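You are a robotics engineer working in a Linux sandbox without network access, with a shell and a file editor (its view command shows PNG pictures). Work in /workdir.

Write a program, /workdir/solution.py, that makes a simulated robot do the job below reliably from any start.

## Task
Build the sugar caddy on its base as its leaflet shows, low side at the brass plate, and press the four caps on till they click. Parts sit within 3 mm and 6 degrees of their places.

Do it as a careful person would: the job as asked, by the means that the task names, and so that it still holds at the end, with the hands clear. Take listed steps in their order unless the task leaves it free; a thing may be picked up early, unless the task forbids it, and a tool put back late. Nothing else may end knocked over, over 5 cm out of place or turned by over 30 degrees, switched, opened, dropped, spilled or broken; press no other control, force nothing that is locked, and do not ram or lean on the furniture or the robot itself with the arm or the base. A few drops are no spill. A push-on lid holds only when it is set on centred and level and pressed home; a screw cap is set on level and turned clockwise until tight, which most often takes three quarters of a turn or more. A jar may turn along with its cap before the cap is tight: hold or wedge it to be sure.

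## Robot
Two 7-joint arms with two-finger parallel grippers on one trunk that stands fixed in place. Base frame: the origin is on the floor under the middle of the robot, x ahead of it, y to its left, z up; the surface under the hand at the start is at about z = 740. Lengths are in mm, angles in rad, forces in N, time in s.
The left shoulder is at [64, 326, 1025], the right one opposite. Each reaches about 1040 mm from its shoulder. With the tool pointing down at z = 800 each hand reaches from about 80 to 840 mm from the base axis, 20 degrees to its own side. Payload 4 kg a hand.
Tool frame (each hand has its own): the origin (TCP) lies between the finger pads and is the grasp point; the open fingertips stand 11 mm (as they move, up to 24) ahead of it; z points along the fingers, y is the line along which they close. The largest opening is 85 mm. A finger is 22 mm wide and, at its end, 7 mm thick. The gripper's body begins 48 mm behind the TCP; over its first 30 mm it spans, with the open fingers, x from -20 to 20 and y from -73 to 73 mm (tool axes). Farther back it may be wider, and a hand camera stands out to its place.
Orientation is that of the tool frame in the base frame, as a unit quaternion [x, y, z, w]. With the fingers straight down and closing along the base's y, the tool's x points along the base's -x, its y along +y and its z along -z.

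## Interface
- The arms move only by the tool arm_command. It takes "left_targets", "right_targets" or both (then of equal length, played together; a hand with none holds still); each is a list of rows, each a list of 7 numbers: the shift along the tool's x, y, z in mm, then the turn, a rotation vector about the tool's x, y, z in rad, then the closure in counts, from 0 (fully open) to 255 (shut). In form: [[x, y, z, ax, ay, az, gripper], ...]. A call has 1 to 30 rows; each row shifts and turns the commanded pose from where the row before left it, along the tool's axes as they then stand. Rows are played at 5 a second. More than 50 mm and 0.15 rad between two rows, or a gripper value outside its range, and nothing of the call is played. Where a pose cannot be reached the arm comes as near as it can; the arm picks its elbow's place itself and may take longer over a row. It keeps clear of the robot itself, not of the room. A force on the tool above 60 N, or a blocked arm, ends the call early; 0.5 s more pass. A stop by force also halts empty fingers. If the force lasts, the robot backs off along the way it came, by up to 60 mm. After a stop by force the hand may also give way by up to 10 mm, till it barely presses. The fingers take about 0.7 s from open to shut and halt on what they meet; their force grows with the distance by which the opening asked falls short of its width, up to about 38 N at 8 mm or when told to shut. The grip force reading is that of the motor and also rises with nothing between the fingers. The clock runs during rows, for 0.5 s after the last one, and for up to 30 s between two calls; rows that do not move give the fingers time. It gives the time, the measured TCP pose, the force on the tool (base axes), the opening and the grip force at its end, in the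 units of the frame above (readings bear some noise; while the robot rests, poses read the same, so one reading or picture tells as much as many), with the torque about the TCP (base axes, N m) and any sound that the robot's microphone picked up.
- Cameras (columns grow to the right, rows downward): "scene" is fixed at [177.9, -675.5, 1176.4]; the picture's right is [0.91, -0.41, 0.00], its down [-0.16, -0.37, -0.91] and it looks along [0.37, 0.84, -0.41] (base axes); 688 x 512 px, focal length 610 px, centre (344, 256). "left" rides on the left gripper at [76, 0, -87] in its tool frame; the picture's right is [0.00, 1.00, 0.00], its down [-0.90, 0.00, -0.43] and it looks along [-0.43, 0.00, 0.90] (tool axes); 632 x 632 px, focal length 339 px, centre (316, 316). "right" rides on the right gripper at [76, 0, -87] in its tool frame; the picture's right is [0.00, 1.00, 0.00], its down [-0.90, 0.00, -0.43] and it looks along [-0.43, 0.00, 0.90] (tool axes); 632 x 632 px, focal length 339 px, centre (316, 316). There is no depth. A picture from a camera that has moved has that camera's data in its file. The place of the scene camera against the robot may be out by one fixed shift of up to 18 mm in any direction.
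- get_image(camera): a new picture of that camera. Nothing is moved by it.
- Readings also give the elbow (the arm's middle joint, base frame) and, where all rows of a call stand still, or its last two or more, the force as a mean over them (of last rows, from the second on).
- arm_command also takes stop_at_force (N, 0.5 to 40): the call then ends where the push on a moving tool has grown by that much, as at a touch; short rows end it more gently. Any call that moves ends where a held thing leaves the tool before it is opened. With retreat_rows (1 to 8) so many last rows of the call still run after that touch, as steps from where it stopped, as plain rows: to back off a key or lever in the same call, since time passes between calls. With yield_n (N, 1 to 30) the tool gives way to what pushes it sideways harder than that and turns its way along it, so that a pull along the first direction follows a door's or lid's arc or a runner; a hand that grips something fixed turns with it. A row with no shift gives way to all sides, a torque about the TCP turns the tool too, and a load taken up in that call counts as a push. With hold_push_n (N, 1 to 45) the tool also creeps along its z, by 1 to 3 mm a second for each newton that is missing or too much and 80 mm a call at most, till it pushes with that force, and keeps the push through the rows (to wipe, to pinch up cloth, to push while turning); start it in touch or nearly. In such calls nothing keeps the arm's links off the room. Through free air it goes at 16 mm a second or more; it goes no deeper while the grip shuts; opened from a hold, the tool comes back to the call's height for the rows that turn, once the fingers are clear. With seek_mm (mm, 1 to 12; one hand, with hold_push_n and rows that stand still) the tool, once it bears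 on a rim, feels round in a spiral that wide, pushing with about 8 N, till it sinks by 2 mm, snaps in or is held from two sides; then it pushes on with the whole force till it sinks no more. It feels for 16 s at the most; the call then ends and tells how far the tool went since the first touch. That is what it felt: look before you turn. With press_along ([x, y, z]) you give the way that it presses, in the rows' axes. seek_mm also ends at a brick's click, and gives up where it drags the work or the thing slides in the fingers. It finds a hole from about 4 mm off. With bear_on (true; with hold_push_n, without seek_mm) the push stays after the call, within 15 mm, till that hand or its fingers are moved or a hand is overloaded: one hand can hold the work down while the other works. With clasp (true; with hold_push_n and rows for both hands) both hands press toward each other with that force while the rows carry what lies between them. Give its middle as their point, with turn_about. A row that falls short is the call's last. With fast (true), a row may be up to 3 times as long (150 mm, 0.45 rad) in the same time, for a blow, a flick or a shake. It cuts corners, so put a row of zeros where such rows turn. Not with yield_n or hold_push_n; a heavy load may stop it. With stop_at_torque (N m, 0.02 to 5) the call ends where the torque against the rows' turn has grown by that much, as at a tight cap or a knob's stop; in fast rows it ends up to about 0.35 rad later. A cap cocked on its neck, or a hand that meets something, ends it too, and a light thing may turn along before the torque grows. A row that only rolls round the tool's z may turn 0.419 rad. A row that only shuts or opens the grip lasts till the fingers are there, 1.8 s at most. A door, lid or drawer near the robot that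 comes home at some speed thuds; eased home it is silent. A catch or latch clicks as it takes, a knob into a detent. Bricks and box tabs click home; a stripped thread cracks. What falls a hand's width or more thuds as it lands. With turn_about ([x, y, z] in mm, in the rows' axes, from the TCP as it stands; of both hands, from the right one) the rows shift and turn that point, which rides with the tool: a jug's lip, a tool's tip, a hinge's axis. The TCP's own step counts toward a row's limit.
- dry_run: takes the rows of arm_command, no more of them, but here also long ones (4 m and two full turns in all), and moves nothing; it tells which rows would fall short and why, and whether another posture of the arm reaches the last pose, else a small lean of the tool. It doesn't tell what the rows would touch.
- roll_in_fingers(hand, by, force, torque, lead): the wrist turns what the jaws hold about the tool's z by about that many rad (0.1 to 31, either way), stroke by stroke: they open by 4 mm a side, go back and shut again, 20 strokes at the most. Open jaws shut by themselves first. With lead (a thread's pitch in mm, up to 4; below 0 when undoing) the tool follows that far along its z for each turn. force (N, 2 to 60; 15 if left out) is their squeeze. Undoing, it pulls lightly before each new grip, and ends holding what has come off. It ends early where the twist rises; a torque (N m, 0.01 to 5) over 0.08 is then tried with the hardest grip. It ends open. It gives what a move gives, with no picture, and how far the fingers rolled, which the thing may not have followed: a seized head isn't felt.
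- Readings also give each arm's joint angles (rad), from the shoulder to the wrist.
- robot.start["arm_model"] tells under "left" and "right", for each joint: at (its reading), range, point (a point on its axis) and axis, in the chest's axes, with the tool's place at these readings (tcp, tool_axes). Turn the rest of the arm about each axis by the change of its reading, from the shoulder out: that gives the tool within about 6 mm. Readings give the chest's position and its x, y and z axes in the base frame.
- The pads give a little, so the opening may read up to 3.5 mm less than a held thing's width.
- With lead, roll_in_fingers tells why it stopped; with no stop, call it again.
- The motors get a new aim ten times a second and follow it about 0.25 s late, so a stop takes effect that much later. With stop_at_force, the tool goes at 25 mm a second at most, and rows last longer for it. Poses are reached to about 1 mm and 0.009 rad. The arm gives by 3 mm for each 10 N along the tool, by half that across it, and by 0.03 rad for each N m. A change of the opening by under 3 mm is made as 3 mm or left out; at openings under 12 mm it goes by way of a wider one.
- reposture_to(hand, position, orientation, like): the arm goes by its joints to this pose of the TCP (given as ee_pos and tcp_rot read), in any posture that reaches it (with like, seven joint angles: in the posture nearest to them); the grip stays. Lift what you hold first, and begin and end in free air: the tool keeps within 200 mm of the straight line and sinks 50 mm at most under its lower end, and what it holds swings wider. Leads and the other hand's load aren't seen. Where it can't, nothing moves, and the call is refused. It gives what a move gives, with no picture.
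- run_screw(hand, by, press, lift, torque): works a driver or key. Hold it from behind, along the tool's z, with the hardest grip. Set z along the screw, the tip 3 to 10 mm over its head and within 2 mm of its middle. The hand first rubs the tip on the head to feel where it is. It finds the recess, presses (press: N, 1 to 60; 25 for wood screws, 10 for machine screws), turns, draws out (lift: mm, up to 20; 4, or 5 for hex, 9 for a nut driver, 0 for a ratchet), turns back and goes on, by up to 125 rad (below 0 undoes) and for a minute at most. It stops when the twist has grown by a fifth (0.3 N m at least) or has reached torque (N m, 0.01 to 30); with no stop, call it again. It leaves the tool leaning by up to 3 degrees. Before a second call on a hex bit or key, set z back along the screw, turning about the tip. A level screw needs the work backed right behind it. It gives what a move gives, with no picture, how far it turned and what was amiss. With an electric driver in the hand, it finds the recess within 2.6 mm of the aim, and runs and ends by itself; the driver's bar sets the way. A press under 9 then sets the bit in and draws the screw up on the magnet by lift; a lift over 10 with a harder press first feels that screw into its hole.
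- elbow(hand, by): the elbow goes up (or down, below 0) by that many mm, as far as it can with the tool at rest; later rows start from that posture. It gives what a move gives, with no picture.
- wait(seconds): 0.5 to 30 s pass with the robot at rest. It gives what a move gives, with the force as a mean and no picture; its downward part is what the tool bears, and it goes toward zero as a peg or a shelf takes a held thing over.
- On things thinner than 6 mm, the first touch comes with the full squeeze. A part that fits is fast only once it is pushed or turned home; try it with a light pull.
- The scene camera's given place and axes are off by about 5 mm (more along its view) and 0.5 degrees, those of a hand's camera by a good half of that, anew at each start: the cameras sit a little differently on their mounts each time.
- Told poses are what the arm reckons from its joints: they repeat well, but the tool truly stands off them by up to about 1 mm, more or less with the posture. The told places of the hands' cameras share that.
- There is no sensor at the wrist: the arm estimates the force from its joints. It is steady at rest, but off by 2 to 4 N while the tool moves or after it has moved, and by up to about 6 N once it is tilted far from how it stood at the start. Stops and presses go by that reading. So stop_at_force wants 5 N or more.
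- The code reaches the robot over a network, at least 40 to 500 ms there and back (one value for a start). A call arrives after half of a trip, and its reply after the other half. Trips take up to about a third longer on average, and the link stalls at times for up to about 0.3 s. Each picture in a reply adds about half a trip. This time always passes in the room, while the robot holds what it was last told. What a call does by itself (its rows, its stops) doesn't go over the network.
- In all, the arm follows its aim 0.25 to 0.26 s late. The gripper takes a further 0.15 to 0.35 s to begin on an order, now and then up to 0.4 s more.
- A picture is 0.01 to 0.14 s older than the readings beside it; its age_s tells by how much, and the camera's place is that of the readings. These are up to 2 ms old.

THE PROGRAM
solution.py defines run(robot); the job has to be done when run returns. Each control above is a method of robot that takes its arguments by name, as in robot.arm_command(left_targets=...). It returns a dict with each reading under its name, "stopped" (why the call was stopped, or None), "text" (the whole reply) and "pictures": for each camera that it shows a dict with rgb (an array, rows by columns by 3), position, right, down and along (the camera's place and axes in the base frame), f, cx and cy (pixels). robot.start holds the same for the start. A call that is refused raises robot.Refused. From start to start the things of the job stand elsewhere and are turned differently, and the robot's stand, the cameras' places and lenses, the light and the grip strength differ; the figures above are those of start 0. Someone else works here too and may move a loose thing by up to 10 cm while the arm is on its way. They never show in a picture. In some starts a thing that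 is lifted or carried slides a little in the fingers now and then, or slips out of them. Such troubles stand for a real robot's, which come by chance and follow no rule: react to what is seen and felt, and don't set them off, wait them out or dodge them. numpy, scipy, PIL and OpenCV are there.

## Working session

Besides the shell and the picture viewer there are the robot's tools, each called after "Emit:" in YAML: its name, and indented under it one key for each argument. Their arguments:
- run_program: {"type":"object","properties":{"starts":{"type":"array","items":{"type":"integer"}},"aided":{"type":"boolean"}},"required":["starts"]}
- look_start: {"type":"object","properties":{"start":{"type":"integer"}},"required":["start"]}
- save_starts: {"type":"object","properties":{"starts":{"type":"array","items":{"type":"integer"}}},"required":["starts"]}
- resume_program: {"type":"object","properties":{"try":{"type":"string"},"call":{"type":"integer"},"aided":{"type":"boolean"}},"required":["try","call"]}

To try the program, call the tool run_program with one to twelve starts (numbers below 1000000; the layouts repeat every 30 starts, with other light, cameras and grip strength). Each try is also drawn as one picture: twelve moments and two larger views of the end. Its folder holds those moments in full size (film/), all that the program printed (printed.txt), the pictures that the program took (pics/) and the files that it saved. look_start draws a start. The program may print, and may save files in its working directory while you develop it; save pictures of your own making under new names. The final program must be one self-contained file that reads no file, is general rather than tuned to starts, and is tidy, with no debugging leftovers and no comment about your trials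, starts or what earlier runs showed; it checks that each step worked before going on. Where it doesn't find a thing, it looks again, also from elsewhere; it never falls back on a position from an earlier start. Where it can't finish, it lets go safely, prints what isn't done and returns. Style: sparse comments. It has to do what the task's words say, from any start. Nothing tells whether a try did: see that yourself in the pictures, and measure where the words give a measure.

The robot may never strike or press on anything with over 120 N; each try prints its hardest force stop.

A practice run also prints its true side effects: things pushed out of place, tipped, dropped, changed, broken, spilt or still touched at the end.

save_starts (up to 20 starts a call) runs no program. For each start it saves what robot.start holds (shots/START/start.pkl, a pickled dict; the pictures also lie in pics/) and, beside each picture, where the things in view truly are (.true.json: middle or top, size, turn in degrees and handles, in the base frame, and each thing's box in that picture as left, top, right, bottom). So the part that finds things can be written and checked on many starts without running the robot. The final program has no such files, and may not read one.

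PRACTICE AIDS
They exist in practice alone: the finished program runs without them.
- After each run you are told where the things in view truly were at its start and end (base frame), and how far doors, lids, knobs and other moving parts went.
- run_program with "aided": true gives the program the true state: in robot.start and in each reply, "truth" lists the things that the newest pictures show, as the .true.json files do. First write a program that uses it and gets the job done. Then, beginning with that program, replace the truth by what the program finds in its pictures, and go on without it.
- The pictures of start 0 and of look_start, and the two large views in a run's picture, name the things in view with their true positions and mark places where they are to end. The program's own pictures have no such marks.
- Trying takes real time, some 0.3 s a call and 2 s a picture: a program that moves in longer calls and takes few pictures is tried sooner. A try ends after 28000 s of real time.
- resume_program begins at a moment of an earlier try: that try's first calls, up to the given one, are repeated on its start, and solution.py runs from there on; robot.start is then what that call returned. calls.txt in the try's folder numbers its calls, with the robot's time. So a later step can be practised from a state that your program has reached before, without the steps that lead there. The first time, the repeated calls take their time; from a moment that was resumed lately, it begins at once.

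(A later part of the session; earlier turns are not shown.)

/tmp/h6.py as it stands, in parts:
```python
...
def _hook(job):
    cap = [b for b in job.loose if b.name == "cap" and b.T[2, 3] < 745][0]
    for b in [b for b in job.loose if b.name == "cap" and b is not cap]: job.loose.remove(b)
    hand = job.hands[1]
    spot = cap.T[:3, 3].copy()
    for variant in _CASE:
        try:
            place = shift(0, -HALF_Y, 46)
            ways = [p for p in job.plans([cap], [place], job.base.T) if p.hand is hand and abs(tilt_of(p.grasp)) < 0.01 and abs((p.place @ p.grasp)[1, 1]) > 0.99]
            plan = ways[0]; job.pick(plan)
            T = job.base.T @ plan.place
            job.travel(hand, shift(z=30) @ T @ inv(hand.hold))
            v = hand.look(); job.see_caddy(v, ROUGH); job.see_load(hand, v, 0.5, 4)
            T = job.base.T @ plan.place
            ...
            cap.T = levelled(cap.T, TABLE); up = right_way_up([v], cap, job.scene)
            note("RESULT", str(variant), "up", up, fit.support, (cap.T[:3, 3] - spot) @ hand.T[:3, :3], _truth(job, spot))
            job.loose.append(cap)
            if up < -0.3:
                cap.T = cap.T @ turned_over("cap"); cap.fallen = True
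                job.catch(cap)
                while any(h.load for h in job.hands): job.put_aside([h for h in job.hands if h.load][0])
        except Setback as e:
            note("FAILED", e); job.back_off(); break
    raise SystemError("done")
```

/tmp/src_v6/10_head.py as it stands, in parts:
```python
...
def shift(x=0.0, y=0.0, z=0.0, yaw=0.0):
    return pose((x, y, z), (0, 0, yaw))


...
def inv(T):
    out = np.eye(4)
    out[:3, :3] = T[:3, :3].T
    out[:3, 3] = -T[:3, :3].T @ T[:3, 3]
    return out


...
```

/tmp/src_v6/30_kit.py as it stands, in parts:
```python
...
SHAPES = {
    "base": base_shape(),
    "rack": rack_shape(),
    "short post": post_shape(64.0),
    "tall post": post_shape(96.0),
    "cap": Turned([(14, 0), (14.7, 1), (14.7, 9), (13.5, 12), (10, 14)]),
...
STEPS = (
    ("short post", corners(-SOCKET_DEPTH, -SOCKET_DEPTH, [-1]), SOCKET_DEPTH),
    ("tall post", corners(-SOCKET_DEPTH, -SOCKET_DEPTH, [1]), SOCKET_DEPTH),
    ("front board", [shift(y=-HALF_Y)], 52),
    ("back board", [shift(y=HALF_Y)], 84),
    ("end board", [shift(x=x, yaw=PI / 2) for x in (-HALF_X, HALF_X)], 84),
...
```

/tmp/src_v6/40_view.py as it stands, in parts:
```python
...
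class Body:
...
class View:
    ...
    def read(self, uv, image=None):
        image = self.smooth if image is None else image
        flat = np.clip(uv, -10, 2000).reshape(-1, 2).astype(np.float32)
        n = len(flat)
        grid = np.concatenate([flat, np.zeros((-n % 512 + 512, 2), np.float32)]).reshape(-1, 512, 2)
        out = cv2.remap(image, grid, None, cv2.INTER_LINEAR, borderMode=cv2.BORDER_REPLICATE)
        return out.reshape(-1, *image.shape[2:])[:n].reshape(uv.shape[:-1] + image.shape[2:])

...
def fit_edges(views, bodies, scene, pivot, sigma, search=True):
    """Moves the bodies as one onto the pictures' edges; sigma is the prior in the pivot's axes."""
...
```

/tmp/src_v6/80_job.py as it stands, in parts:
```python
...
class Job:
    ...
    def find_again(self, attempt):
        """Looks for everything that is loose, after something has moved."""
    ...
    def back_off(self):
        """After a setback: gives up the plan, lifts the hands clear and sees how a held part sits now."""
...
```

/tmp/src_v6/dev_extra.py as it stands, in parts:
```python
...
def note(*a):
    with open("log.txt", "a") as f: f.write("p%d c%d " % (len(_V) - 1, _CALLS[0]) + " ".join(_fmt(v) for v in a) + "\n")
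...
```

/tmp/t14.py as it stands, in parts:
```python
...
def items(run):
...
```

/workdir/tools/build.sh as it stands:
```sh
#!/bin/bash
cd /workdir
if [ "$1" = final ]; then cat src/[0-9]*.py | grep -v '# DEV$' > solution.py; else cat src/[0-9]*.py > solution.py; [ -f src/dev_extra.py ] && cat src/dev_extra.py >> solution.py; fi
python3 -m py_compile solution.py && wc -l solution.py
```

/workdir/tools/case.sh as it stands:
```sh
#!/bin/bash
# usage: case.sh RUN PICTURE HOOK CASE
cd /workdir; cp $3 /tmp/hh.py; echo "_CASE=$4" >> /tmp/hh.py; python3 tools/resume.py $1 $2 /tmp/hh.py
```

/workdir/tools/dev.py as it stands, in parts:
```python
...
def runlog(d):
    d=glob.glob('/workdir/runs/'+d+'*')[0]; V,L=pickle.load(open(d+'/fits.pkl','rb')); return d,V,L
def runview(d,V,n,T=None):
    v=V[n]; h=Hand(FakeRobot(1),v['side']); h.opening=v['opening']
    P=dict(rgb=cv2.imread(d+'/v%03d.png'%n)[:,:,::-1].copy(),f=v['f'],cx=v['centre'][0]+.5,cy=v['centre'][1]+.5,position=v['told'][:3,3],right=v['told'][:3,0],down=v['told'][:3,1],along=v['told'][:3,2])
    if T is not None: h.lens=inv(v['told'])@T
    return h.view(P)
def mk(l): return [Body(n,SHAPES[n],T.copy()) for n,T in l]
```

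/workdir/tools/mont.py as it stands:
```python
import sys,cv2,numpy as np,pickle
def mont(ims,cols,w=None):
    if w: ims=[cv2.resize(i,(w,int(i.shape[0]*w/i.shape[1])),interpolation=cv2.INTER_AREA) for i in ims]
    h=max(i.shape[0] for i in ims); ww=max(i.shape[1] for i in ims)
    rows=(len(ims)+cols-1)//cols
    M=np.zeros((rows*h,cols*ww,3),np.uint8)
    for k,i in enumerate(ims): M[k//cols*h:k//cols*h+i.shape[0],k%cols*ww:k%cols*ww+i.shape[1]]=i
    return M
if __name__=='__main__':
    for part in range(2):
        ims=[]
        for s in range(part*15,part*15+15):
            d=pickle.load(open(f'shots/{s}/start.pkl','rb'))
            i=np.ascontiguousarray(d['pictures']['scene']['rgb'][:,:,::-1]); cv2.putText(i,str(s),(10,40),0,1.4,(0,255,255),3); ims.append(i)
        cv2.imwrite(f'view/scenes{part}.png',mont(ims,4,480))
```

```bash
cd /workdir; cat runs/039_start8/log.txt | cut -c1-200; python3 - <<'EOF'
exec(open('/workdir/tools/dev.py').read())
d,V,L=runlog('038_start8')
for l in L:
    if 136<=l['n']<=140: print(l['n'],[b[0] for b in l['bodies']][:1],[(b[0],b[1][:3,3].round()) for b in l['bodies']+l['scene'] if b[0]=='cap'])
EOF
```

```text
p0 c6 see 0.90 60 [0.31 0.44 0.01 | 0.0 0.0 -0.0]
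p0 c6 face 0.92 0.63
p1 c8 see 0.94 60 [-0.29 -0.50 -0.35 | -0.0 -0.0 -0.0]
p1 c8 face 0.88 0.58
p1 c11 gripped cap 29.90 [-0.20 1.20 0.20] [-0.42 -0.50 -0.21 | 1.4 -7.1 1.4]
p2 c12 load 0.71 39 [-0.79 -0.13 -0.12 | -0.1 0.4 0.0]
p2 c13 EVENT 767.60 None stopped in row 5 (right hand): the held thing left the tool; the commanded pose is now the measured one 0.00 0.00 [329.80 539.40 1060.10] [360.00 -185.30 803.40]
p2 c13 FAILED the cap slipped out of the fingers
p2 c15 cpu 0.31
136 ['base'] [('cap', array([401., 181., 814.])), ('cap', array([585., -34., 844.])), ('cap', array([ 359., -187.,  740.])), ('cap', array([429., -53., 825.]))]
136 ['cap'] [('cap', array([430., -53., 825.])), ('cap', array([401., 181., 814.])), ('cap', array([585., -34., 844.])), ('cap', array([ 359., -187.,  740.]))]
137 ['base'] [('cap', array([401., 181., 814.])), ('cap', array([585., -34., 844.])), ('cap', array([ 359., -187.,  740.])), ('cap', array([430., -54., 825.]))]
137 ['cap'] [('cap', array([430., -54., 825.])), ('cap', array([401., 181., 814.])), ('cap', array([585., -34., 844.])), ('cap', array([ 359., -187.,  740.]))]
138 ['base'] [('cap', array([401., 181., 814.])), ('cap', array([585., -34., 844.])), ('cap', array([ 359., -187.,  740.])), ('cap', array([430., -53., 825.]))]
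138 ['cap'] [('cap', array([430., -53., 825.])), ('cap', array([401., 181., 814.])), ('cap', array([585., -34., 844.])), ('cap', array([ 359., -187.,  740.]))]
139 ['cap'] [('cap', array([429., -53., 846.])), ('cap', array([401., 181., 814.])), ('cap', array([585., -34., 844.])), ('cap', array([ 359., -187.,  740.]))]
139 ['cap'] [('cap', array([430., -52., 813.])), ('cap', array([401., 181., 814.])), ('cap', array([585., -34., 844.])), ('cap', array([ 359., -187.,  740.]))]
140 ['cap'] [('cap', array([ 359., -186.,  740.])), ('cap', array([401., 181., 814.])), ('cap', array([585., -34., 844.])), ('cap', array([430., -52., 813.]))]
```

```bash
cd /workdir; python3 - <<'EOF'
s=open('/tmp/h6.py').read()
s=s.replace('''note("FAILED", e); job.back_off(); break''','''note("FAILED", e); job.back_off()
            job.loose = [b for b in job.loose if b.name != "cap"]
            job.find_again(0)
            cap = [b for b in job.loose if b.name == "cap"][0]''')
s=s.replace('''    hand = job.hands[1]
''','''    hand = job.hands[1]
    job.built.append(Body("cap", SHAPES["cap"], shift(430, -52, 812))); job.built[-1].place = STEPS[-1][1][1]
''')
open('/tmp/h6.py','w').write(s)
EOF
tools/case.sh 038_start8 139 /tmp/h6.py "[(42,),(42,),(31,),(42,),(31,),(85,),(31,),(42,),(31,)]"
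```

```text
2212 solution.py
```

Emit:
resume_program:
  try: "038_start8"
  call: 572
  aided: true

```text
start 8: the program ran to its end; ended at 1081 s after 255 calls; force stops 0; side effects: none; picture: runs/040_start8/film.png
truly, at the start (base frame, mm): caddy base middle [493.0, 74.0, 750.0], turned -83.0 degrees; short post middle [277.0, 140.0, 776.0], turned 157.0 degrees; short post middle [265.0, -126.0, 776.0], turned -130.0 degrees; tall post middle [337.0, -29.0, 792.0], turned -152.0 degrees; tall post middle [287.0, 309.0, 792.0], turned 155.0 degrees; low front board middle [455.0, 462.0, 775.0], turned 0.0 degrees; tall back board middle [455.0, 366.0, 791.0], turned 0.0 degrees; long divider middle [455.0, 414.0, 777.0], turned 0.0 degrees; long divider middle [455.0, 318.0, 777.0], turned 0.0 degrees; sloped end board middle [510.0, -118.0, 790.0], turned 0.0 degrees; sloped end board middle [510.0, -214.0, 790.0], turned 0.0 degrees; sloped divider middle [510.0, -166.0, 791.0], turned 0.0 degrees; sloped divider middle [510.0, -262.0, 791.0], turned 0.0 degrees; brass post cap middle [328.0, -330.0, 747.0], turned -90.0 degrees; brass post cap middle [360.0, -186.0, 747.0], turned -120.0 degrees; brass post cap middle [319.0, -125.0, 747.0], turned -11.0 degrees
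truly, at the end (base frame, mm): caddy base middle [493.0, 74.0, 750.0], turned -83.0 degrees; short post middle [430.0, -52.0, 784.0], turned 7.0 degrees; short post middle [402.0, 182.0, 784.0], turned -83.0 degrees; tall post middle [585.0, -33.0, 800.0], turned 97.0 degrees; tall post middle [557.0, 201.0, 800.0], turned -173.0 degrees; low front board middle [416.0, 65.0, 783.0], turned -83.0 degrees; tall back board middle [571.0, 84.0, 799.0], turned -83.0 degrees; long divider middle [468.0, 71.0, 785.0], turned -83.0 degrees; long divider middle [520.0, 77.0, 785.0], turned 97.0 degrees; sloped end board middle [508.0, -43.0, 798.0], turned 7.0 degrees; sloped end board middle [480.0, 192.0, 798.0], turned 7.0 degrees; sloped divider middle [499.0, 36.0, 799.0], turned 7.0 degrees; sloped divider middle [489.0, 113.0, 799.0], turned 7.0 degrees; brass post cap middle [402.0, 182.0, 819.0], turned -128.0 degrees; brass post cap middle [430.0, -52.0, 819.0], turned -53.0 degrees; brass post cap middle [361.0, -187.0, 747.0], turned -130.0 degrees
Traceback (most recent call last):
  File "solution.py", line 2207, in run
    _run(_Proxy(robot))
    ~~~~^^^^^^^^^^^^^^^
  File "solution.py", line 2155, in run
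    done = job.work()
  File "solution.py", line 2113, in work
    self.find_kit(self.setbacks)
    ~~~~~~~~~~~~~^^^^^^^^^^^^^^^
  File "solution.py", line 2227, in _resumed
    _hook(self)
    ~~~~~^^^^^^
  File "solution.py", line 2284, in _hook
    raise SystemError("done")
SystemError: done
```

```bash
cd /workdir; grep "RESULT\|FAILED\|deep\|before\|EVENT" runs/040_start8/log.txt | cut -c1-170
```

```text
p3 c21 deep 29.20 [1.30 -0.40 1.40] [-0.22 -0.55 0.48]
p4 c26 before [([359.0, -186.0, 775.0], 1)]
p5 c29 RESULT (42,) up 0.82 0.91 [1.23 1.13 -0.01] [([358.0, -188.0, 747.0], 0)]
p9 c48 deep 28.90 [1.70 0.40 0.30] [0.20 -0.71 0.74]
p10 c53 before [([360.0, -186.0, 775.0], 1)]
p11 c56 RESULT (42,) up 0.82 0.90 [-1.97 -3.04 0.01] [([362.0, -184.0, 747.0], 0)]
p15 c75 deep 28.60 [0.40 0.80 1.00] [0.47 -0.22 -0.44]
p16 c80 before [([359.0, -187.0, 776.0], 0)]
p17 c84 RESULT (31,) up 0.82 0.90 [0.78 -0.05 0.00] [([359.0, -187.0, 747.0], 0)]
p19 c90 FAILED the cap is not where it was
p29 c136 deep 28.90 [2.00 -0.50 0.40] [-0.85 -0.54 -0.17]
p30 c141 before [([359.0, -187.0, 776.0], 1)]
p31 c145 RESULT (31,) up 0.82 0.91 [0.77 1.24 -0.01] [([358.0, -187.0, 747.0], 0)]
p35 c164 deep 29.20 [1.70 -0.90 0.30] [-0.20 0.42 0.70]
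p36 c169 before [([360.0, -188.0, 776.0], 1)]
p37 c172 RESULT (85,) up 0.82 0.89 [1.16 0.06 -0.00] [([359.0, -188.0, 747.0], 0)]
p41 c191 deep 29.20 [1.30 0.60 1.00] [-0.27 -0.07 0.48]
p42 c196 before [([360.0, -187.0, 775.0], 0)]
p43 c200 RESULT (31,) up 0.82 0.89 [1.19 0.06 -0.00] [([359.0, -188.0, 747.0], 0)]
p47 c219 deep 29.20 [1.10 0.30 -0.30] [-0.16 -0.46 -0.18]
p48 c224 before [([360.0, -186.0, 776.0], 1)]
p49 c227 RESULT (42,) up 0.82 0.90 [-0.90 -0.60 0.00] [([360.0, -186.0, 747.0], 0)]
p53 c246 deep 28.60 [0.60 -0.50 -0.70] [0.24 0.47 -0.52]
p54 c251 before [([360.0, -187.0, 777.0], 0)]
p55 c255 RESULT (31,) up 0.82 0.89 [0.93 -1.61 0.00] [([361.0, -187.0, 747.0], 0)]
```

```bash
cd /workdir; sed -n '/p17 c84/,/p29/p' runs/040_start8/log.txt | cut -c1-150 | head -14; sed -n 570,582p runs/038_start9/calls.txt; cat tools/fits.py | head -30; cat > /tmp/h7.py <<'EOF'
def run(robot):
    for cam in ("left", "scene"):
        r = robot.get_image(camera=cam)
        print([(np.round(t["centre"]).tolist(), t["tilt"]) for t in r["truth"] if "cap" in t["name"]])
    r = robot.wait(seconds=0.5); print(r["left_ee_pos"], r["left_tcp_rot"], r["left_opening"])
EOF
cp /tmp/h7.py solution.py
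```

```text
p17 c84 face 0.92 0.62
p17 c84 RESULT (31,) up 0.82 0.90 [0.78 -0.05 0.00] [([359.0, -187.0, 747.0], 0)]
p18 c88 see 0.88 60 [0.10 -0.02 -0.08 | 0.0 0.0 -0.0]
p18 c88 face 0.92 0.61
p19 c90 see 0.06 60 [2.14 0.13 0.01 | 0.0 0.0 -0.0]
p19 c90 FAILED the cap is not where it was
p22 c105 reposture right True [0.31 0.12 1.11]
p25 c115 base again 0.82
p25 c115 found cap 0.86 [271.36 -223.71 740.00] -0.00
p26 c121 see 0.95 60 [0.29 0.02 0.06 | -0.0 0.0 -0.0]
p26 c121 face 0.92 0.59
p27 c123 see 0.93 60 [-0.12 0.22 -0.12 | -0.0 -0.0 0.0]
p27 c123 face 0.88 0.62
p27 c126 gripped cap 29.60 [0.70 0.40 -0.20] [0.06 0.33 -0.76 | 0.9 -4.4 2.8]
570 828.4 s arm_command
571 830.1 s arm_command
572 831.6 s arm_command
573 834.3 s arm_command
574 836.8 s arm_command
575 837.2 s dry_run
576 841.1 s arm_command
577 842.1 s reposture_to
578 842.4 s dry_run
579 847.0 s arm_command
580 848.7 s arm_command
581 850.4 s arm_command
582 852.2 s arm_command
# usage: fits.py run scale cols n1 n2 ...   draws the fits made in these pictures
exec(open('/workdir/tools/dev.py').read())
d,V,L=runlog(sys.argv[1]); sc=float(sys.argv[2]); ims=[]
for a in sys.argv[4:]:
    n=int(a.split(':')[0]); F=[l for l in L if l['n']==n]; v=runview(d,V,n,F[-1]['T'] if F else None)
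    im=cv2.resize(np.ascontiguousarray((255*(v.rgb[:,:,::-1]/255.)**.7).astype(np.uint8)),None,fx=sc,fy=sc,interpolation=cv2.INTER_CUBIC if sc>1 else cv2.INTER_AREA)
    done=[]
    for l in F[::-1]:
        B=[b for b in mk(l['bodies']) if not any(b.name==o.name and norm(b.T[:3,3]-o.T[:3,3])<15 for o in done)]; done+=B
        if not B or a.endswith(':'): continue
        X,uv,nn=v.edges(B,mk(l['scene'])+[b for b in mk(l['bodies']) if not any(norm(b.T[:3,3]-o.T[:3,3])<1e-6 for o in B)])
        for p in (uv+.5)*sc-.5: cv2.circle(im,(int(round(p[0])),int(round(p[1]))),0 if sc<2.5 else 1,(0,255,0) if len(l['bodies'])>1 or B[0].name=='base' else (255,255,0),-1)
    if ':' in a and a.split(':')[1]:
        c=[int(int(x)*sc) for x in a.split(':')[1].split(',')]; im=np.ascontiguousarray(im[c[1]:c[3],c[0]:c[2]])
    else: im=np.ascontiguousarray(im[:int(540*sc)])
    cv2.putText(im,'%d '%n+' '.join('%.2f'%l['support'] for l in F[:6]),(4,14),0,.5,(0,0,255),1); ims.append(im)
cv2.imwrite('/workdir/view/a.png',mont(ims,int(sys.argv[3])))
```

Emit:
resume_program:
  try: "038_start9"
  call: 580
  aided: true

```text
start 9: the program crashed; ended at 849 s after 1 calls; force stops 0; side effects: caddy cap2 is still touched; picture: runs/041_start9/film.png
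truly, at the start (base frame, mm): caddy base middle [484.0, 98.0, 750.0], turned -86.0 degrees; short post middle [290.0, 259.0, 776.0], turned 9.0 degrees; short post middle [301.0, 122.0, 776.0], turned 110.0 degrees; tall post middle [273.0, -110.0, 792.0], turned -82.0 degrees; tall post middle [329.0, 48.0, 792.0], turned 137.0 degrees; low front board middle [455.0, 412.0, 775.0], turned 0.0 degrees; tall back board middle [455.0, 316.0, 791.0], turned 0.0 degrees; long divider middle [455.0, 364.0, 777.0], turned 0.0 degrees; long divider middle [455.0, 268.0, 777.0], turned 0.0 degrees; sloped end board middle [510.0, -168.0, 790.0], turned 0.0 degrees; sloped end board middle [510.0, -264.0, 790.0], turned 0.0 degrees; sloped divider middle [510.0, -216.0, 791.0], turned 0.0 degrees; sloped divider middle [510.0, -312.0, 791.0], turned 0.0 degrees; brass post cap middle [350.0, -177.0, 747.0], turned -1.0 degrees; brass post cap middle [386.0, -102.0, 747.0], turned -155.0 degrees; brass post cap middle [294.0, -244.0, 747.0], turned 141.0 degrees
truly, at the end (base frame, mm): caddy base middle [484.0, 98.0, 750.0], turned -86.0 degrees; short post middle [415.0, -25.0, 784.0], turned 3.0 degrees; short post middle [398.0, 210.0, 784.0], turned -85.0 degrees; tall post middle [554.0, 222.0, 800.0], turned -176.0 degrees; tall post middle [571.0, -14.0, 800.0], turned 94.0 degrees; low front board middle [407.0, 92.0, 783.0], turned 94.0 degrees; tall back board middle [563.0, 104.0, 799.0], turned -86.0 degrees; long divider middle [460.0, 97.0, 785.0], turned -86.0 degrees; long divider middle [511.0, 101.0, 785.0], turned -86.0 degrees; sloped end board middle [494.0, -20.0, 798.0], turned 4.0 degrees; sloped end board middle [477.0, 216.0, 798.0], turned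 4.0 degrees; sloped divider middle [483.0, 138.0, 799.0], turned 4.0 degrees; sloped divider middle [488.0, 60.0, 799.0], turned 4.0 degrees; brass post cap middle [350.0, -177.0, 747.0], turned -1.0 degrees; brass post cap middle [386.0, -102.0, 747.0], turned -155.0 degrees; brass post cap middle [378.0, -255.0, 793.0], turned -86.0 degrees
Traceback (most recent call last):
  File "solution.py", line 4, in run
    print([(np.round(t["centre"]).tolist(), t["tilt"]) for t in r["truth"] if "cap" in t["name"]])
            ^^
NameError: name 'np' is not defined
```

```bash
cd /workdir; ls runs/041_start9/pics runs/041_start9/film; python3 -c "
import cv2,glob
f=sorted(glob.glob('runs/041_start9/pics/*left.png'))[-1]; im=cv2.imread(f); im=(255*(im/255.)**.6).astype('uint8'); cv2.imwrite('view/a.png',cv2.resize(im[250:632,130:500],None,fx=2,fy=2,interpolation=cv2.INTER_CUBIC))"; cat runs/041_start9/pics/*left.true.json 2>/dev/null | head -c 600
```

```text
runs/041_start9/film:
00_0s.png
01_39s.png
02_69s.png
03_114s.png
04_143s.png
05_200s.png
06_261s.png
07_364s.png
08_452s.png
09_621s.png
10_729s.png
11_849s.png

runs/041_start9/pics:
633_left.json
633_left.png
```

View /workdir/view/a.png

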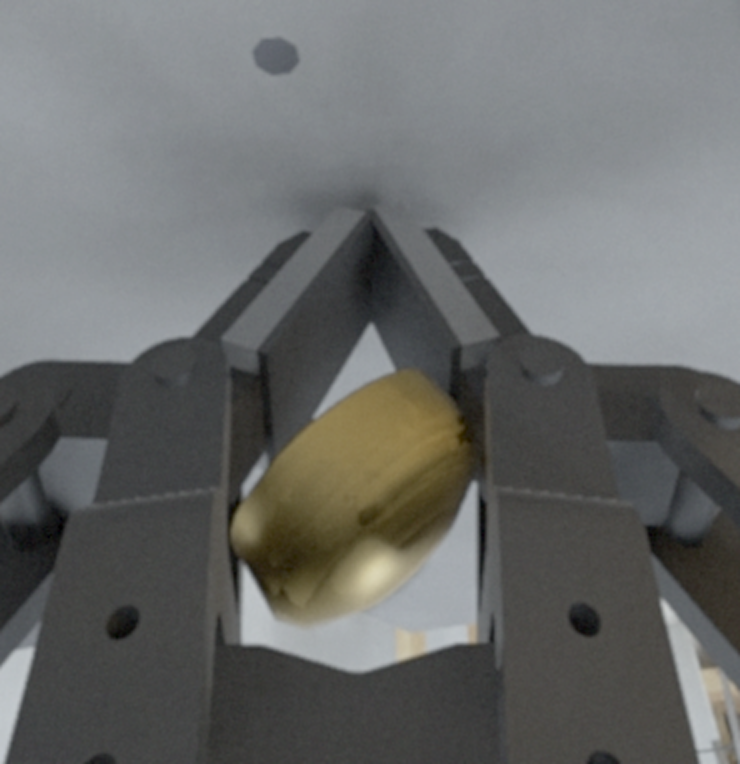

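```bash
cd /workdir; cat > /tmp/h7.py <<'EOF'
import numpy as np
def run(robot):
    def show(tag, r): print(tag, r["left_ee_pos"], r["left_force"], r["left_opening"], r.get("heard"))
    def cap():
        r = robot.get_image(camera="left")
        print([(np.round(t["centre"]).tolist(), t["tilt"]) for t in r["truth"] if "cap" in t["name"] and t["centre"][2] > 800])
    show("up", robot.arm_command(left_targets=[[0, 0, -(D + 4), 0, 0, 0, 129]]))
    show("grip", robot.arm_command(left_targets=[[0, 0, 0, 0, 0, 0, 255]] * 2)); cap()
    for k in range(14):
        r = robot.arm_command(left_targets=[[0, 0, -2.5, 0, 0, 0, 255]]); show(k, r)
        if r.get("heard"): break
    cap()
    show("lift", robot.arm_command(left_targets=[[0, 0, -10, 0, 0, 0, 255]] * 4)); cap()
EOF
(cat /tmp/h7.py; echo "D = 9") > solution.py
```

```text
(no output)
```

Emit:
resume_program:
  try: "038_start9"
  call: 567
  aided: true

```text
start 9: the program ran to its end; ended at 835 s after 10 calls; force stops 0; side effects: caddy cap2 is still touched; caddy front is still touched; picture: runs/042_start9/film.png
truly, at the start (base frame, mm): caddy base middle [484.0, 98.0, 750.0], turned -86.0 degrees; short post middle [290.0, 259.0, 776.0], turned 9.0 degrees; short post middle [301.0, 122.0, 776.0], turned 110.0 degrees; tall post middle [273.0, -110.0, 792.0], turned -82.0 degrees; tall post middle [329.0, 48.0, 792.0], turned 137.0 degrees; low front board middle [455.0, 412.0, 775.0], turned 0.0 degrees; tall back board middle [455.0, 316.0, 791.0], turned 0.0 degrees; long divider middle [455.0, 364.0, 777.0], turned 0.0 degrees; long divider middle [455.0, 268.0, 777.0], turned 0.0 degrees; sloped end board middle [510.0, -168.0, 790.0], turned 0.0 degrees; sloped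 end board middle [510.0, -264.0, 790.0], turned 0.0 degrees; sloped divider middle [510.0, -216.0, 791.0], turned 0.0 degrees; sloped divider middle [510.0, -312.0, 791.0], turned 0.0 degrees; brass post cap middle [350.0, -177.0, 747.0], turned -1.0 degrees; brass post cap middle [386.0, -102.0, 747.0], turned -155.0 degrees; brass post cap middle [294.0, -244.0, 747.0], turned 141.0 degrees
truly, at the end (base frame, mm): caddy base middle [484.0, 98.0, 750.0], turned -86.0 degrees; short post middle [416.0, -25.0, 784.0], turned 3.0 degrees; short post middle [399.0, 210.0, 784.0], turned -85.0 degrees; tall post middle [554.0, 222.0, 800.0], turned -176.0 degrees; tall post middle [571.0, -14.0, 800.0], turned 94.0 degrees; low front board middle [408.0, 93.0, 783.0], turned 94.0 degrees; tall back board middle [563.0, 105.0, 799.0], turned -86.0 degrees; long divider middle [460.0, 97.0, 785.0], turned -86.0 degrees; long divider middle [511.0, 101.0, 785.0], turned -86.0 degrees; sloped end board middle [494.0, -20.0, 798.0], turned 4.0 degrees; sloped end board middle [477.0, 216.0, 798.0], turned 4.0 degrees; sloped divider middle [483.0, 138.0, 799.0], turned 4.0 degrees; sloped divider middle [488.0, 60.0, 799.0], turned 4.0 degrees; brass post cap middle [350.0, -177.0, 747.0], turned -1.0 degrees; brass post cap middle [386.0, -102.0, 747.0], turned -155.0 degrees; brass post cap middle [397.0, 225.0, 899.0], turned -36.0 degrees
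up [398.6, 213.7, 852.0] [-0.6, -0.2, -0.4] 42.3 None
grip [399.3, 213.6, 852.0] [1.3, -1.8, 0.0] 29.1 None
[([400.0, 210.0, 852.0], 1)]
0 [399.2, 214.3, 852.2] [2.7, -2.1, -3.2] 29.1 None
1 [398.6, 214.6, 852.3] [4.5, -3.2, -10.3] 29.1 None
2 [398.6, 214.8, 852.4] [4.4, -4.7, -14.8] 29.1 None
3 [398.6, 216.4, 860.8] [-1.5, -0.2, -0.9] 29.1 pop
[([399.0, 213.0, 860.0], 1)]
lift [397.4, 228.9, 899.5] [0.1, -0.8, -0.6] 29.1 None
[([397.0, 225.0, 899.0], 1)]
```

```bash
cd /workdir; (cat /tmp/h7.py; echo "D = 1") > solution.py
```

```text
(no output)
```

Emit:
resume_program:
  try: "038_start9"
  call: 567
  aided: true

```text
start 9: the program ran to its end; ended at 836 s after 11 calls; force stops 0; side effects: caddy cap2 is still touched; caddy front is still touched; picture: runs/043_start9/film.png
truly, at the start (base frame, mm): caddy base middle [484.0, 98.0, 750.0], turned -86.0 degrees; short post middle [290.0, 259.0, 776.0], turned 9.0 degrees; short post middle [301.0, 122.0, 776.0], turned 110.0 degrees; tall post middle [273.0, -110.0, 792.0], turned -82.0 degrees; tall post middle [329.0, 48.0, 792.0], turned 137.0 degrees; low front board middle [455.0, 412.0, 775.0], turned 0.0 degrees; tall back board middle [455.0, 316.0, 791.0], turned 0.0 degrees; long divider middle [455.0, 364.0, 777.0], turned 0.0 degrees; long divider middle [455.0, 268.0, 777.0], turned 0.0 degrees; sloped end board middle [510.0, -168.0, 790.0], turned 0.0 degrees; sloped end board middle [510.0, -264.0, 790.0], turned 0.0 degrees; sloped divider middle [510.0, -216.0, 791.0], turned 0.0 degrees; sloped divider middle [510.0, -312.0, 791.0], turned 0.0 degrees; brass post cap middle [350.0, -177.0, 747.0], turned -1.0 degrees; brass post cap middle [386.0, -102.0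, 747.0], turned -155.0 degrees; brass post cap middle [294.0, -244.0, 747.0], turned 141.0 degrees
truly, at the end (base frame, mm): caddy base middle [484.0, 98.0, 750.0], turned -86.0 degrees; short post middle [416.0, -25.0, 784.0], turned 3.0 degrees; short post middle [399.0, 210.0, 784.0], turned -85.0 degrees; tall post middle [554.0, 222.0, 800.0], turned -176.0 degrees; tall post middle [571.0, -14.0, 800.0], turned 94.0 degrees; low front board middle [408.0, 93.0, 783.0], turned 94.0 degrees; tall back board middle [563.0, 105.0, 799.0], turned -86.0 degrees; long divider middle [460.0, 97.0, 785.0], turned -86.0 degrees; long divider middle [511.0, 101.0, 785.0], turned -86.0 degrees; sloped end board middle [494.0, -20.0, 798.0], turned 4.0 degrees; sloped end board middle [477.0, 216.0, 798.0], turned 4.0 degrees; sloped divider middle [483.0, 138.0, 799.0], turned 4.0 degrees; sloped divider middle [488.0, 60.0, 799.0], turned 4.0 degrees; brass post cap middle [350.0, -177.0, 747.0], turned -1.0 degrees; brass post cap middle [386.0, -102.0, 747.0], turned -155.0 degrees; brass post cap middle [398.0, 225.0, 900.0], turned -36.0 degrees
up [400.0, 211.8, 843.9] [-0.8, -1.5, -1.0] 42.3 None
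grip [399.8, 211.9, 844.7] [0.4, 0.0, 2.6] 29.1 None
[([400.0, 210.0, 851.0], 1)]
0 [399.6, 211.8, 844.9] [1.8, 0.1, -1.8] 29.1 None
1 [399.1, 212.1, 845.3] [2.5, -1.5, -7.8] 28.8 None
2 [398.6, 212.4, 845.4] [2.3, -3.1, -14.9] 28.8 None
3 [398.2, 212.4, 845.6] [3.1, -3.6, -19.7] 28.8 None
4 [398.8, 214.8, 855.8] [-1.1, -1.1, -1.3] 28.8 pop
[([399.0, 213.0, 862.0], 0)]
lift [397.8, 227.4, 894.4] [1.2, 0.0, -0.8] 28.8 None
[([398.0, 225.0, 900.0], 0)]
```

```bash
cd /workdir; grep -n "" runs/038_start13/log.txt | awk '{split($2,a,"c"); if (a[2]>=157 && a[2]<=229) print}' | cut -d: -f2- | cut -c1-170 | grep -v "sight\|reposture" | head -70
```

```text
p39 c157 EVENT 255.70 None stopped in row 17 (left hand): the held thing left the tool; the commanded pose is now the measured one 0.00 40.00 [416.20 11.50 894.20] [332.0
p39 c157 SETBACK the tall post slipped out of the fingers
p45 c182 base again 0.90
p45 c182 found tall post 0.93 [381.82 25.94 760.00] 32.17
p45 c182 ===== tall post right 0 [381.82 25.94 760.00] [118.00 78.00 -12.00] -0.00
p46 c186 see 0.97 221 [1.09 0.50 -0.78 | 0.7 -0.4 2.9]
p47 c188 see 0.97 211 [-0.04 0.03 -1.16 | 1.1 -0.6 1.7]
p47 c191 gripped tall post 28.00 [0.90 -1.10 1.40] [-0.07 0.41 0.46 | 2.7 0.8 1.8]
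p48 c192 load 0.91 128 [0.34 -0.10 -0.05 | -2.4 -1.4 0.0]
p49 c196 true-believed [-0.93 -0.53 20.73] tilt 0 believed 0.2
p49 c196 caddy 0.93 713 [-0.34 0.78 -0.71 | -0.8 -0.9 3.5]
p49 c196 load 0.72 144 [0.99 0.12 -1.33 | 0.1 -3.1 -0.1]
p50 c198 true-believed [0.27 -0.77 19.09] tilt 0 believed 0.4
p50 c198 caddy 0.94 467 [-0.15 0.29 -0.03 | -0.4 -0.0 -0.3]
p50 c198 load 0.82 148 [0.94 0.12 -3.86 | -0.2 -2.1 -0.1]
p50 c198 align [0.50 0.36 -1.04 | 2.2 -4.4 -7.5]
p51 c200 true-believed [0.38 -0.85 16.51] tilt 0 believed 0.4
p51 c200 caddy 0.94 469 [0.07 0.05 -0.01 | -0.4 0.1 0.0]
p51 c200 load 0.81 151 [0.87 0.11 -5.30 | -0.4 -2.0 -0.1]
p51 c200 align [0.70 0.44 0.38 | 3.0 -4.6 -7.3]
p52 c202 true-believed [-0.29 -0.61 15.05] tilt 0 believed 0.4
p52 c202 caddy 0.92 464 [0.02 -0.00 -0.13 | -0.4 0.1 -0.2]
p52 c202 load 0.79 148 [0.92 0.13 -3.61 | -0.3 -2.4 -0.1]
p52 c202 align [0.20 0.09 -1.44 | 2.8 -4.1 -6.4]
p52 c203 EVENT 318.20 None stopped in row 3 (right hand): the force on the tool changed by as much as was asked; the commanded pose now l 85.20 28.00 [330.50 539.60 1060.
p52 c203 down 17.14 [-0.50 0.60 0.10] stopped in row 3 (right hand): the force on the tool changed by as much as was asked; the commanded pose now lies on the row's line,
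p53 c205 true-believed [0.47 -0.58 16.98] tilt 0 believed 0.1
p53 c205 caddy 0.93 558 [-0.09 -0.29 -0.69 | -1.5 0.1 0.4]
p53 c205 load 0.79 157 [1.44 0.16 -8.88 | 0.5 -1.1 -0.1]
p54 c207 true-believed [0.97 -0.80 11.89] tilt 0 believed 0.1
p54 c207 caddy 0.93 495 [0.02 -0.05 -0.01 | -0.4 -0.2 -0.3]
p54 c207 load 0.79 148 [1.50 0.15 -4.61 | -0.6 -1.3 -0.1]
p54 c207 align [-0.17 0.29 -3.74 | -1.3 2.5 2.1]
p55 c209 true-believed [0.07 -0.62 15.92] tilt 0 believed 0.2
p55 c209 caddy 0.93 454 [-0.07 0.03 0.05 | -0.4 0.0 -0.4]
p55 c209 load 0.78 144 [1.50 0.12 -2.02 | -1.1 -2.2 -0.1]
p55 c209 align [-0.09 0.08 -3.08 | 1.4 4.1 2.1]
p56 c211 true-believed [0.16 -1.37 18.54] tilt 0 believed 0.2
p56 c211 caddy 0.93 452 [0.19 0.05 -0.04 | -0.4 -0.1 -0.1]
p56 c211 load 0.80 139 [1.43 0.11 -8.91 | -0.9 -2.0 -0.1]
p56 c211 align [-0.22 -0.26 3.72 | 2.4 4.5 1.5]
p57 c213 true-believed [0.09 -1.35 11.63] tilt 0 believed 0.2
p57 c213 caddy 0.93 455 [-0.09 -0.02 -0.06 | -0.3 0.0 0.0]
p57 c213 load 0.78 146 [1.47 0.12 -2.94 | -0.8 -3.3 -0.1]
p57 c213 align [-0.06 -0.20 -2.33 | 1.4 3.6 1.9]
p57 c214 EVENT 327.80 None stopped in row 4 (right hand): the force on the tool changed by as much as was asked; the commanded pose now l 85.20 28.00 [330.50 539.60 1060.
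p57 c214 down 18.33 [-0.20 -0.40 0.10] stopped in row 4 (right hand): the force on the tool changed by as much as was asked; the commanded pose now lies on the row's line
p58 c216 true-believed [1.01 -1.47 17.15] tilt 0 believed 0.1
p58 c216 caddy 0.92 539 [0.22 -0.03 -0.76 | -1.4 0.1 1.0]
p58 c216 load 0.79 155 [1.64 0.11 -9.00 | -1.0 -2.8 -0.1]
p59 c218 true-believed [0.11 -1.38 11.37] tilt 1 believed 0.0
p59 c218 caddy 0.93 500 [-0.25 0.20 0.09 | -0.4 0.1 -0.3]
p59 c218 load 0.80 148 [1.70 0.10 -5.05 | -0.8 -0.6 -0.0]
p59 c218 align [-0.04 -0.12 -3.89 | 0.3 4.6 2.6]
p60 c220 true-believed [1.26 -1.18 15.41] tilt 1 believed 0.2
p60 c220 caddy 0.93 459 [-0.03 -0.33 -0.25 | -0.3 0.0 -0.3]
p60 c220 load 0.78 144 [1.68 0.11 -2.26 | -0.8 -1.1 -0.1]
p60 c220 align [-0.19 -0.18 -3.06 | 0.2 4.4 2.3]
p61 c222 true-believed [0.89 -1.29 18.39] tilt 1 believed 0.4
p61 c222 caddy 0.92 465 [0.06 0.21 0.21 | -0.5 -0.1 -0.0]
p61 c222 load 0.77 144 [1.63 0.11 -2.29 | -0.9 -3.4 -0.0]
p61 c222 align [0.10 -0.01 -3.04 | 4.8 -5.6 2.7]
p61 c223 EVENT 335.40 None stopped in row 3 (right hand): the force on the tool changed by as much as was asked; the commanded pose now l 85.20 28.00 [330.50 539.60 1060.
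p61 c223 down 19.04 [-0.30 -0.20 1.00] stopped in row 3 (right hand): the force on the tool changed by as much as was asked; the commanded pose now lies on the row's line
p61 c224 SETBACK the tall post does not go in
p62 c226 true-believed [0.77 -1.27 18.61] tilt 1 believed 0.5
p62 c226 load 0.98 177 [1.77 0.16 -21.81 | -1.3 -1.8 0.1]
p62 c226 aside 0.00 [266.00 12.00 740.00] False
p62 c229 EVENT 347.40 None stopped in row 18 (right hand): the force on the tool changed by as much as was asked; the commanded pose now  85.20 28.00 [330.50 539.60 1060.
p62 c229 set down [0.83 0.76 -1.96] [-0.30 -0.40 1.40]
```

```bash
cd /workdir; tools/build.sh >/dev/null; cat > /tmp/t21.py <<'EOF'
exec(open('/workdir/tools/dev.py').read())
import collections
for run_ in sys.argv[1:]:
    d,V,L=runlog(run_); n=0; margins=collections.defaultdict(list)
    for l in L:
        s=np.array(l['sigma'],float)
        if len(l['bodies'])==1 and abs(s[1]-0.3)<1e-9 and s[2]==4 and l['bodies'][0][0]!='cap':
            v=runview(d,V,l['n'],l['T']); name=l['bodies'][0][0]; res=[]
            for slide in (0,10,20):
                M=l['before'][0]@shift(z=-slide)@inv(l['before'][0])
                b=Body(name,SHAPES[name],M@l['before'][0])
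                f=fit_edges([v],[b],mk(l['scene']),M@l['pivot'],s)
                res.append((round(f.support,2),round(-slide+f.move[2],1),f.count))
            k=int(np.argmax([r[0]-0.0 for r in res])); n+=1
            other=[r[0] for r in res[1:] if abs(r[1]-res[0][1])>2.5]
            if other: margins[name].append(round(res[0][0]-max(other),2))
            if abs(res[k][1]-res[0][1])>2.5: print(run_,l['n'],name,res)
    print(run_,n,{k:(min(v),float(np.median(v))) for k,v in margins.items()})
EOF
python3 /tmp/t21.py 038_start13 038_start6 038_start8 038_start9 2>&1 | sed 's/np.float64//g' | cut -c1-330
```

```text
038_start13 49 tall post [(0.72, (-1.3), 144), (0.93, (-20.7), 177), (0.94, (-20.8), 177)]
038_start13 50 tall post [(0.82, (-3.9), 148), (0.87, (-20.2), 151), (0.87, (-20.4), 151)]
038_start13 51 tall post [(0.81, (-5.3), 151), (0.88, (-20.0), 152), (0.88, (-20.2), 152)]
038_start13 52 tall post [(0.79, (-3.6), 148), (0.89, (-20.2), 150), (0.9, (-20.4), 149)]
038_start13 53 tall post [(0.79, (-8.9), 157), (0.94, (-21.2), 158), (0.95, (-21.5), 158)]
038_start13 54 tall post [(0.79, (-4.6), 148), (0.95, (-21.3), 152), (0.96, (-21.5), 152)]
038_start13 55 tall post [(0.78, (-2.0), 144), (0.97, (-21.2), 148), (0.98, (-21.5), 148)]
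038_start13 56 tall post [(0.8, (-8.9), 139), (0.98, (-21.2), 148), (0.98, (-21.5), 148)]
038_start13 57 tall post [(0.78, (-2.9), 146), (0.98, (-21.2), 148), (0.98, (-21.5), 148)]
038_start13 58 tall post [(0.79, (-9.0), 155), (0.98, (-21.8), 158), (0.98, (-22.0), 158)]
038_start13 59 tall post [(0.8, (-5.1), 148), (0.98, (-21.8), 152), (0.98, (-22.0), 152)]
038_start13 60 tall post [(0.78, (-2.3), 144), (0.98, (-21.7), 148), (0.98, (-21.9), 148)]
038_start13 61 tall post [(0.77, (-2.3), 144), (0.98, (-21.7), 148), (0.98, (-22.0), 148)]
038_start13 107 end board [(0.77, (0.3), 75), (0.78, (0.1), 75), (0.8, (-3.8), 76)]
038_start13 125 long divider [(0.91, (1.4), 141), (0.92, (0.8), 142), (0.94, (-2.1), 144)]
038_start13 127 long divider [(0.9, (1.5), 141), (0.92, (0.8), 142), (0.94, (-2.0), 144)]
038_start13 69 {'short post': (0.24, 0.28500000000000003), 'tall post': (-0.22, -0.11), 'front board': (0.06, 0.1), 'back board': (0.32, 0.32), 'end board': (-0.03, 0.11), 'long divider': (-0.04, 0.21), 'sloped divider': (0.0, 0.06)}
038_start6 50 {'short post': (0.09, 0.25), 'tall post': (0.15, 0.26), 'front board': (0.26, 0.42), 'back board': (0.06, 0.49), 'end board': (0.09, 0.09), 'long divider': (0.31, 0.43), 'sloped divider': (0.03, 0.03)}
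038_start8 74 end board [(0.81, (2.9), 79), (0.84, (0.0), 78), (0.83, (0.0), 81)]
038_start8 75 end board [(0.81, (3.0), 79), (0.84, (0.0), 79), (0.83, (0.0), 82)]
038_start8 76 end board [(0.77, (4.1), 79), (0.83, (0.0), 79), (0.81, (-0.0), 82)]
038_start8 77 end board [(0.8, (4.0), 79), (0.85, (0.1), 78), (0.85, (-0.0), 81)]
038_start8 51 {'short post': (0.17, 0.28500000000000003), 'tall post': (0.09, 0.17), 'front board': (0.27, 0.45), 'back board': (0.15, 0.43), 'end board': (-0.06, -0.03), 'long divider': (0.14, 0.43), 'sloped divider': (0.02, 0.095)}
038_start9 47 {'short post': (0.21, 0.255), 'tall post': (0.1, 0.20500000000000002), 'front board': (0.25, 0.27), 'back board': (0.2, 0.29), 'long divider': (-0.01, 0.26), 'sloped divider': (0.07, 0.085)}
```

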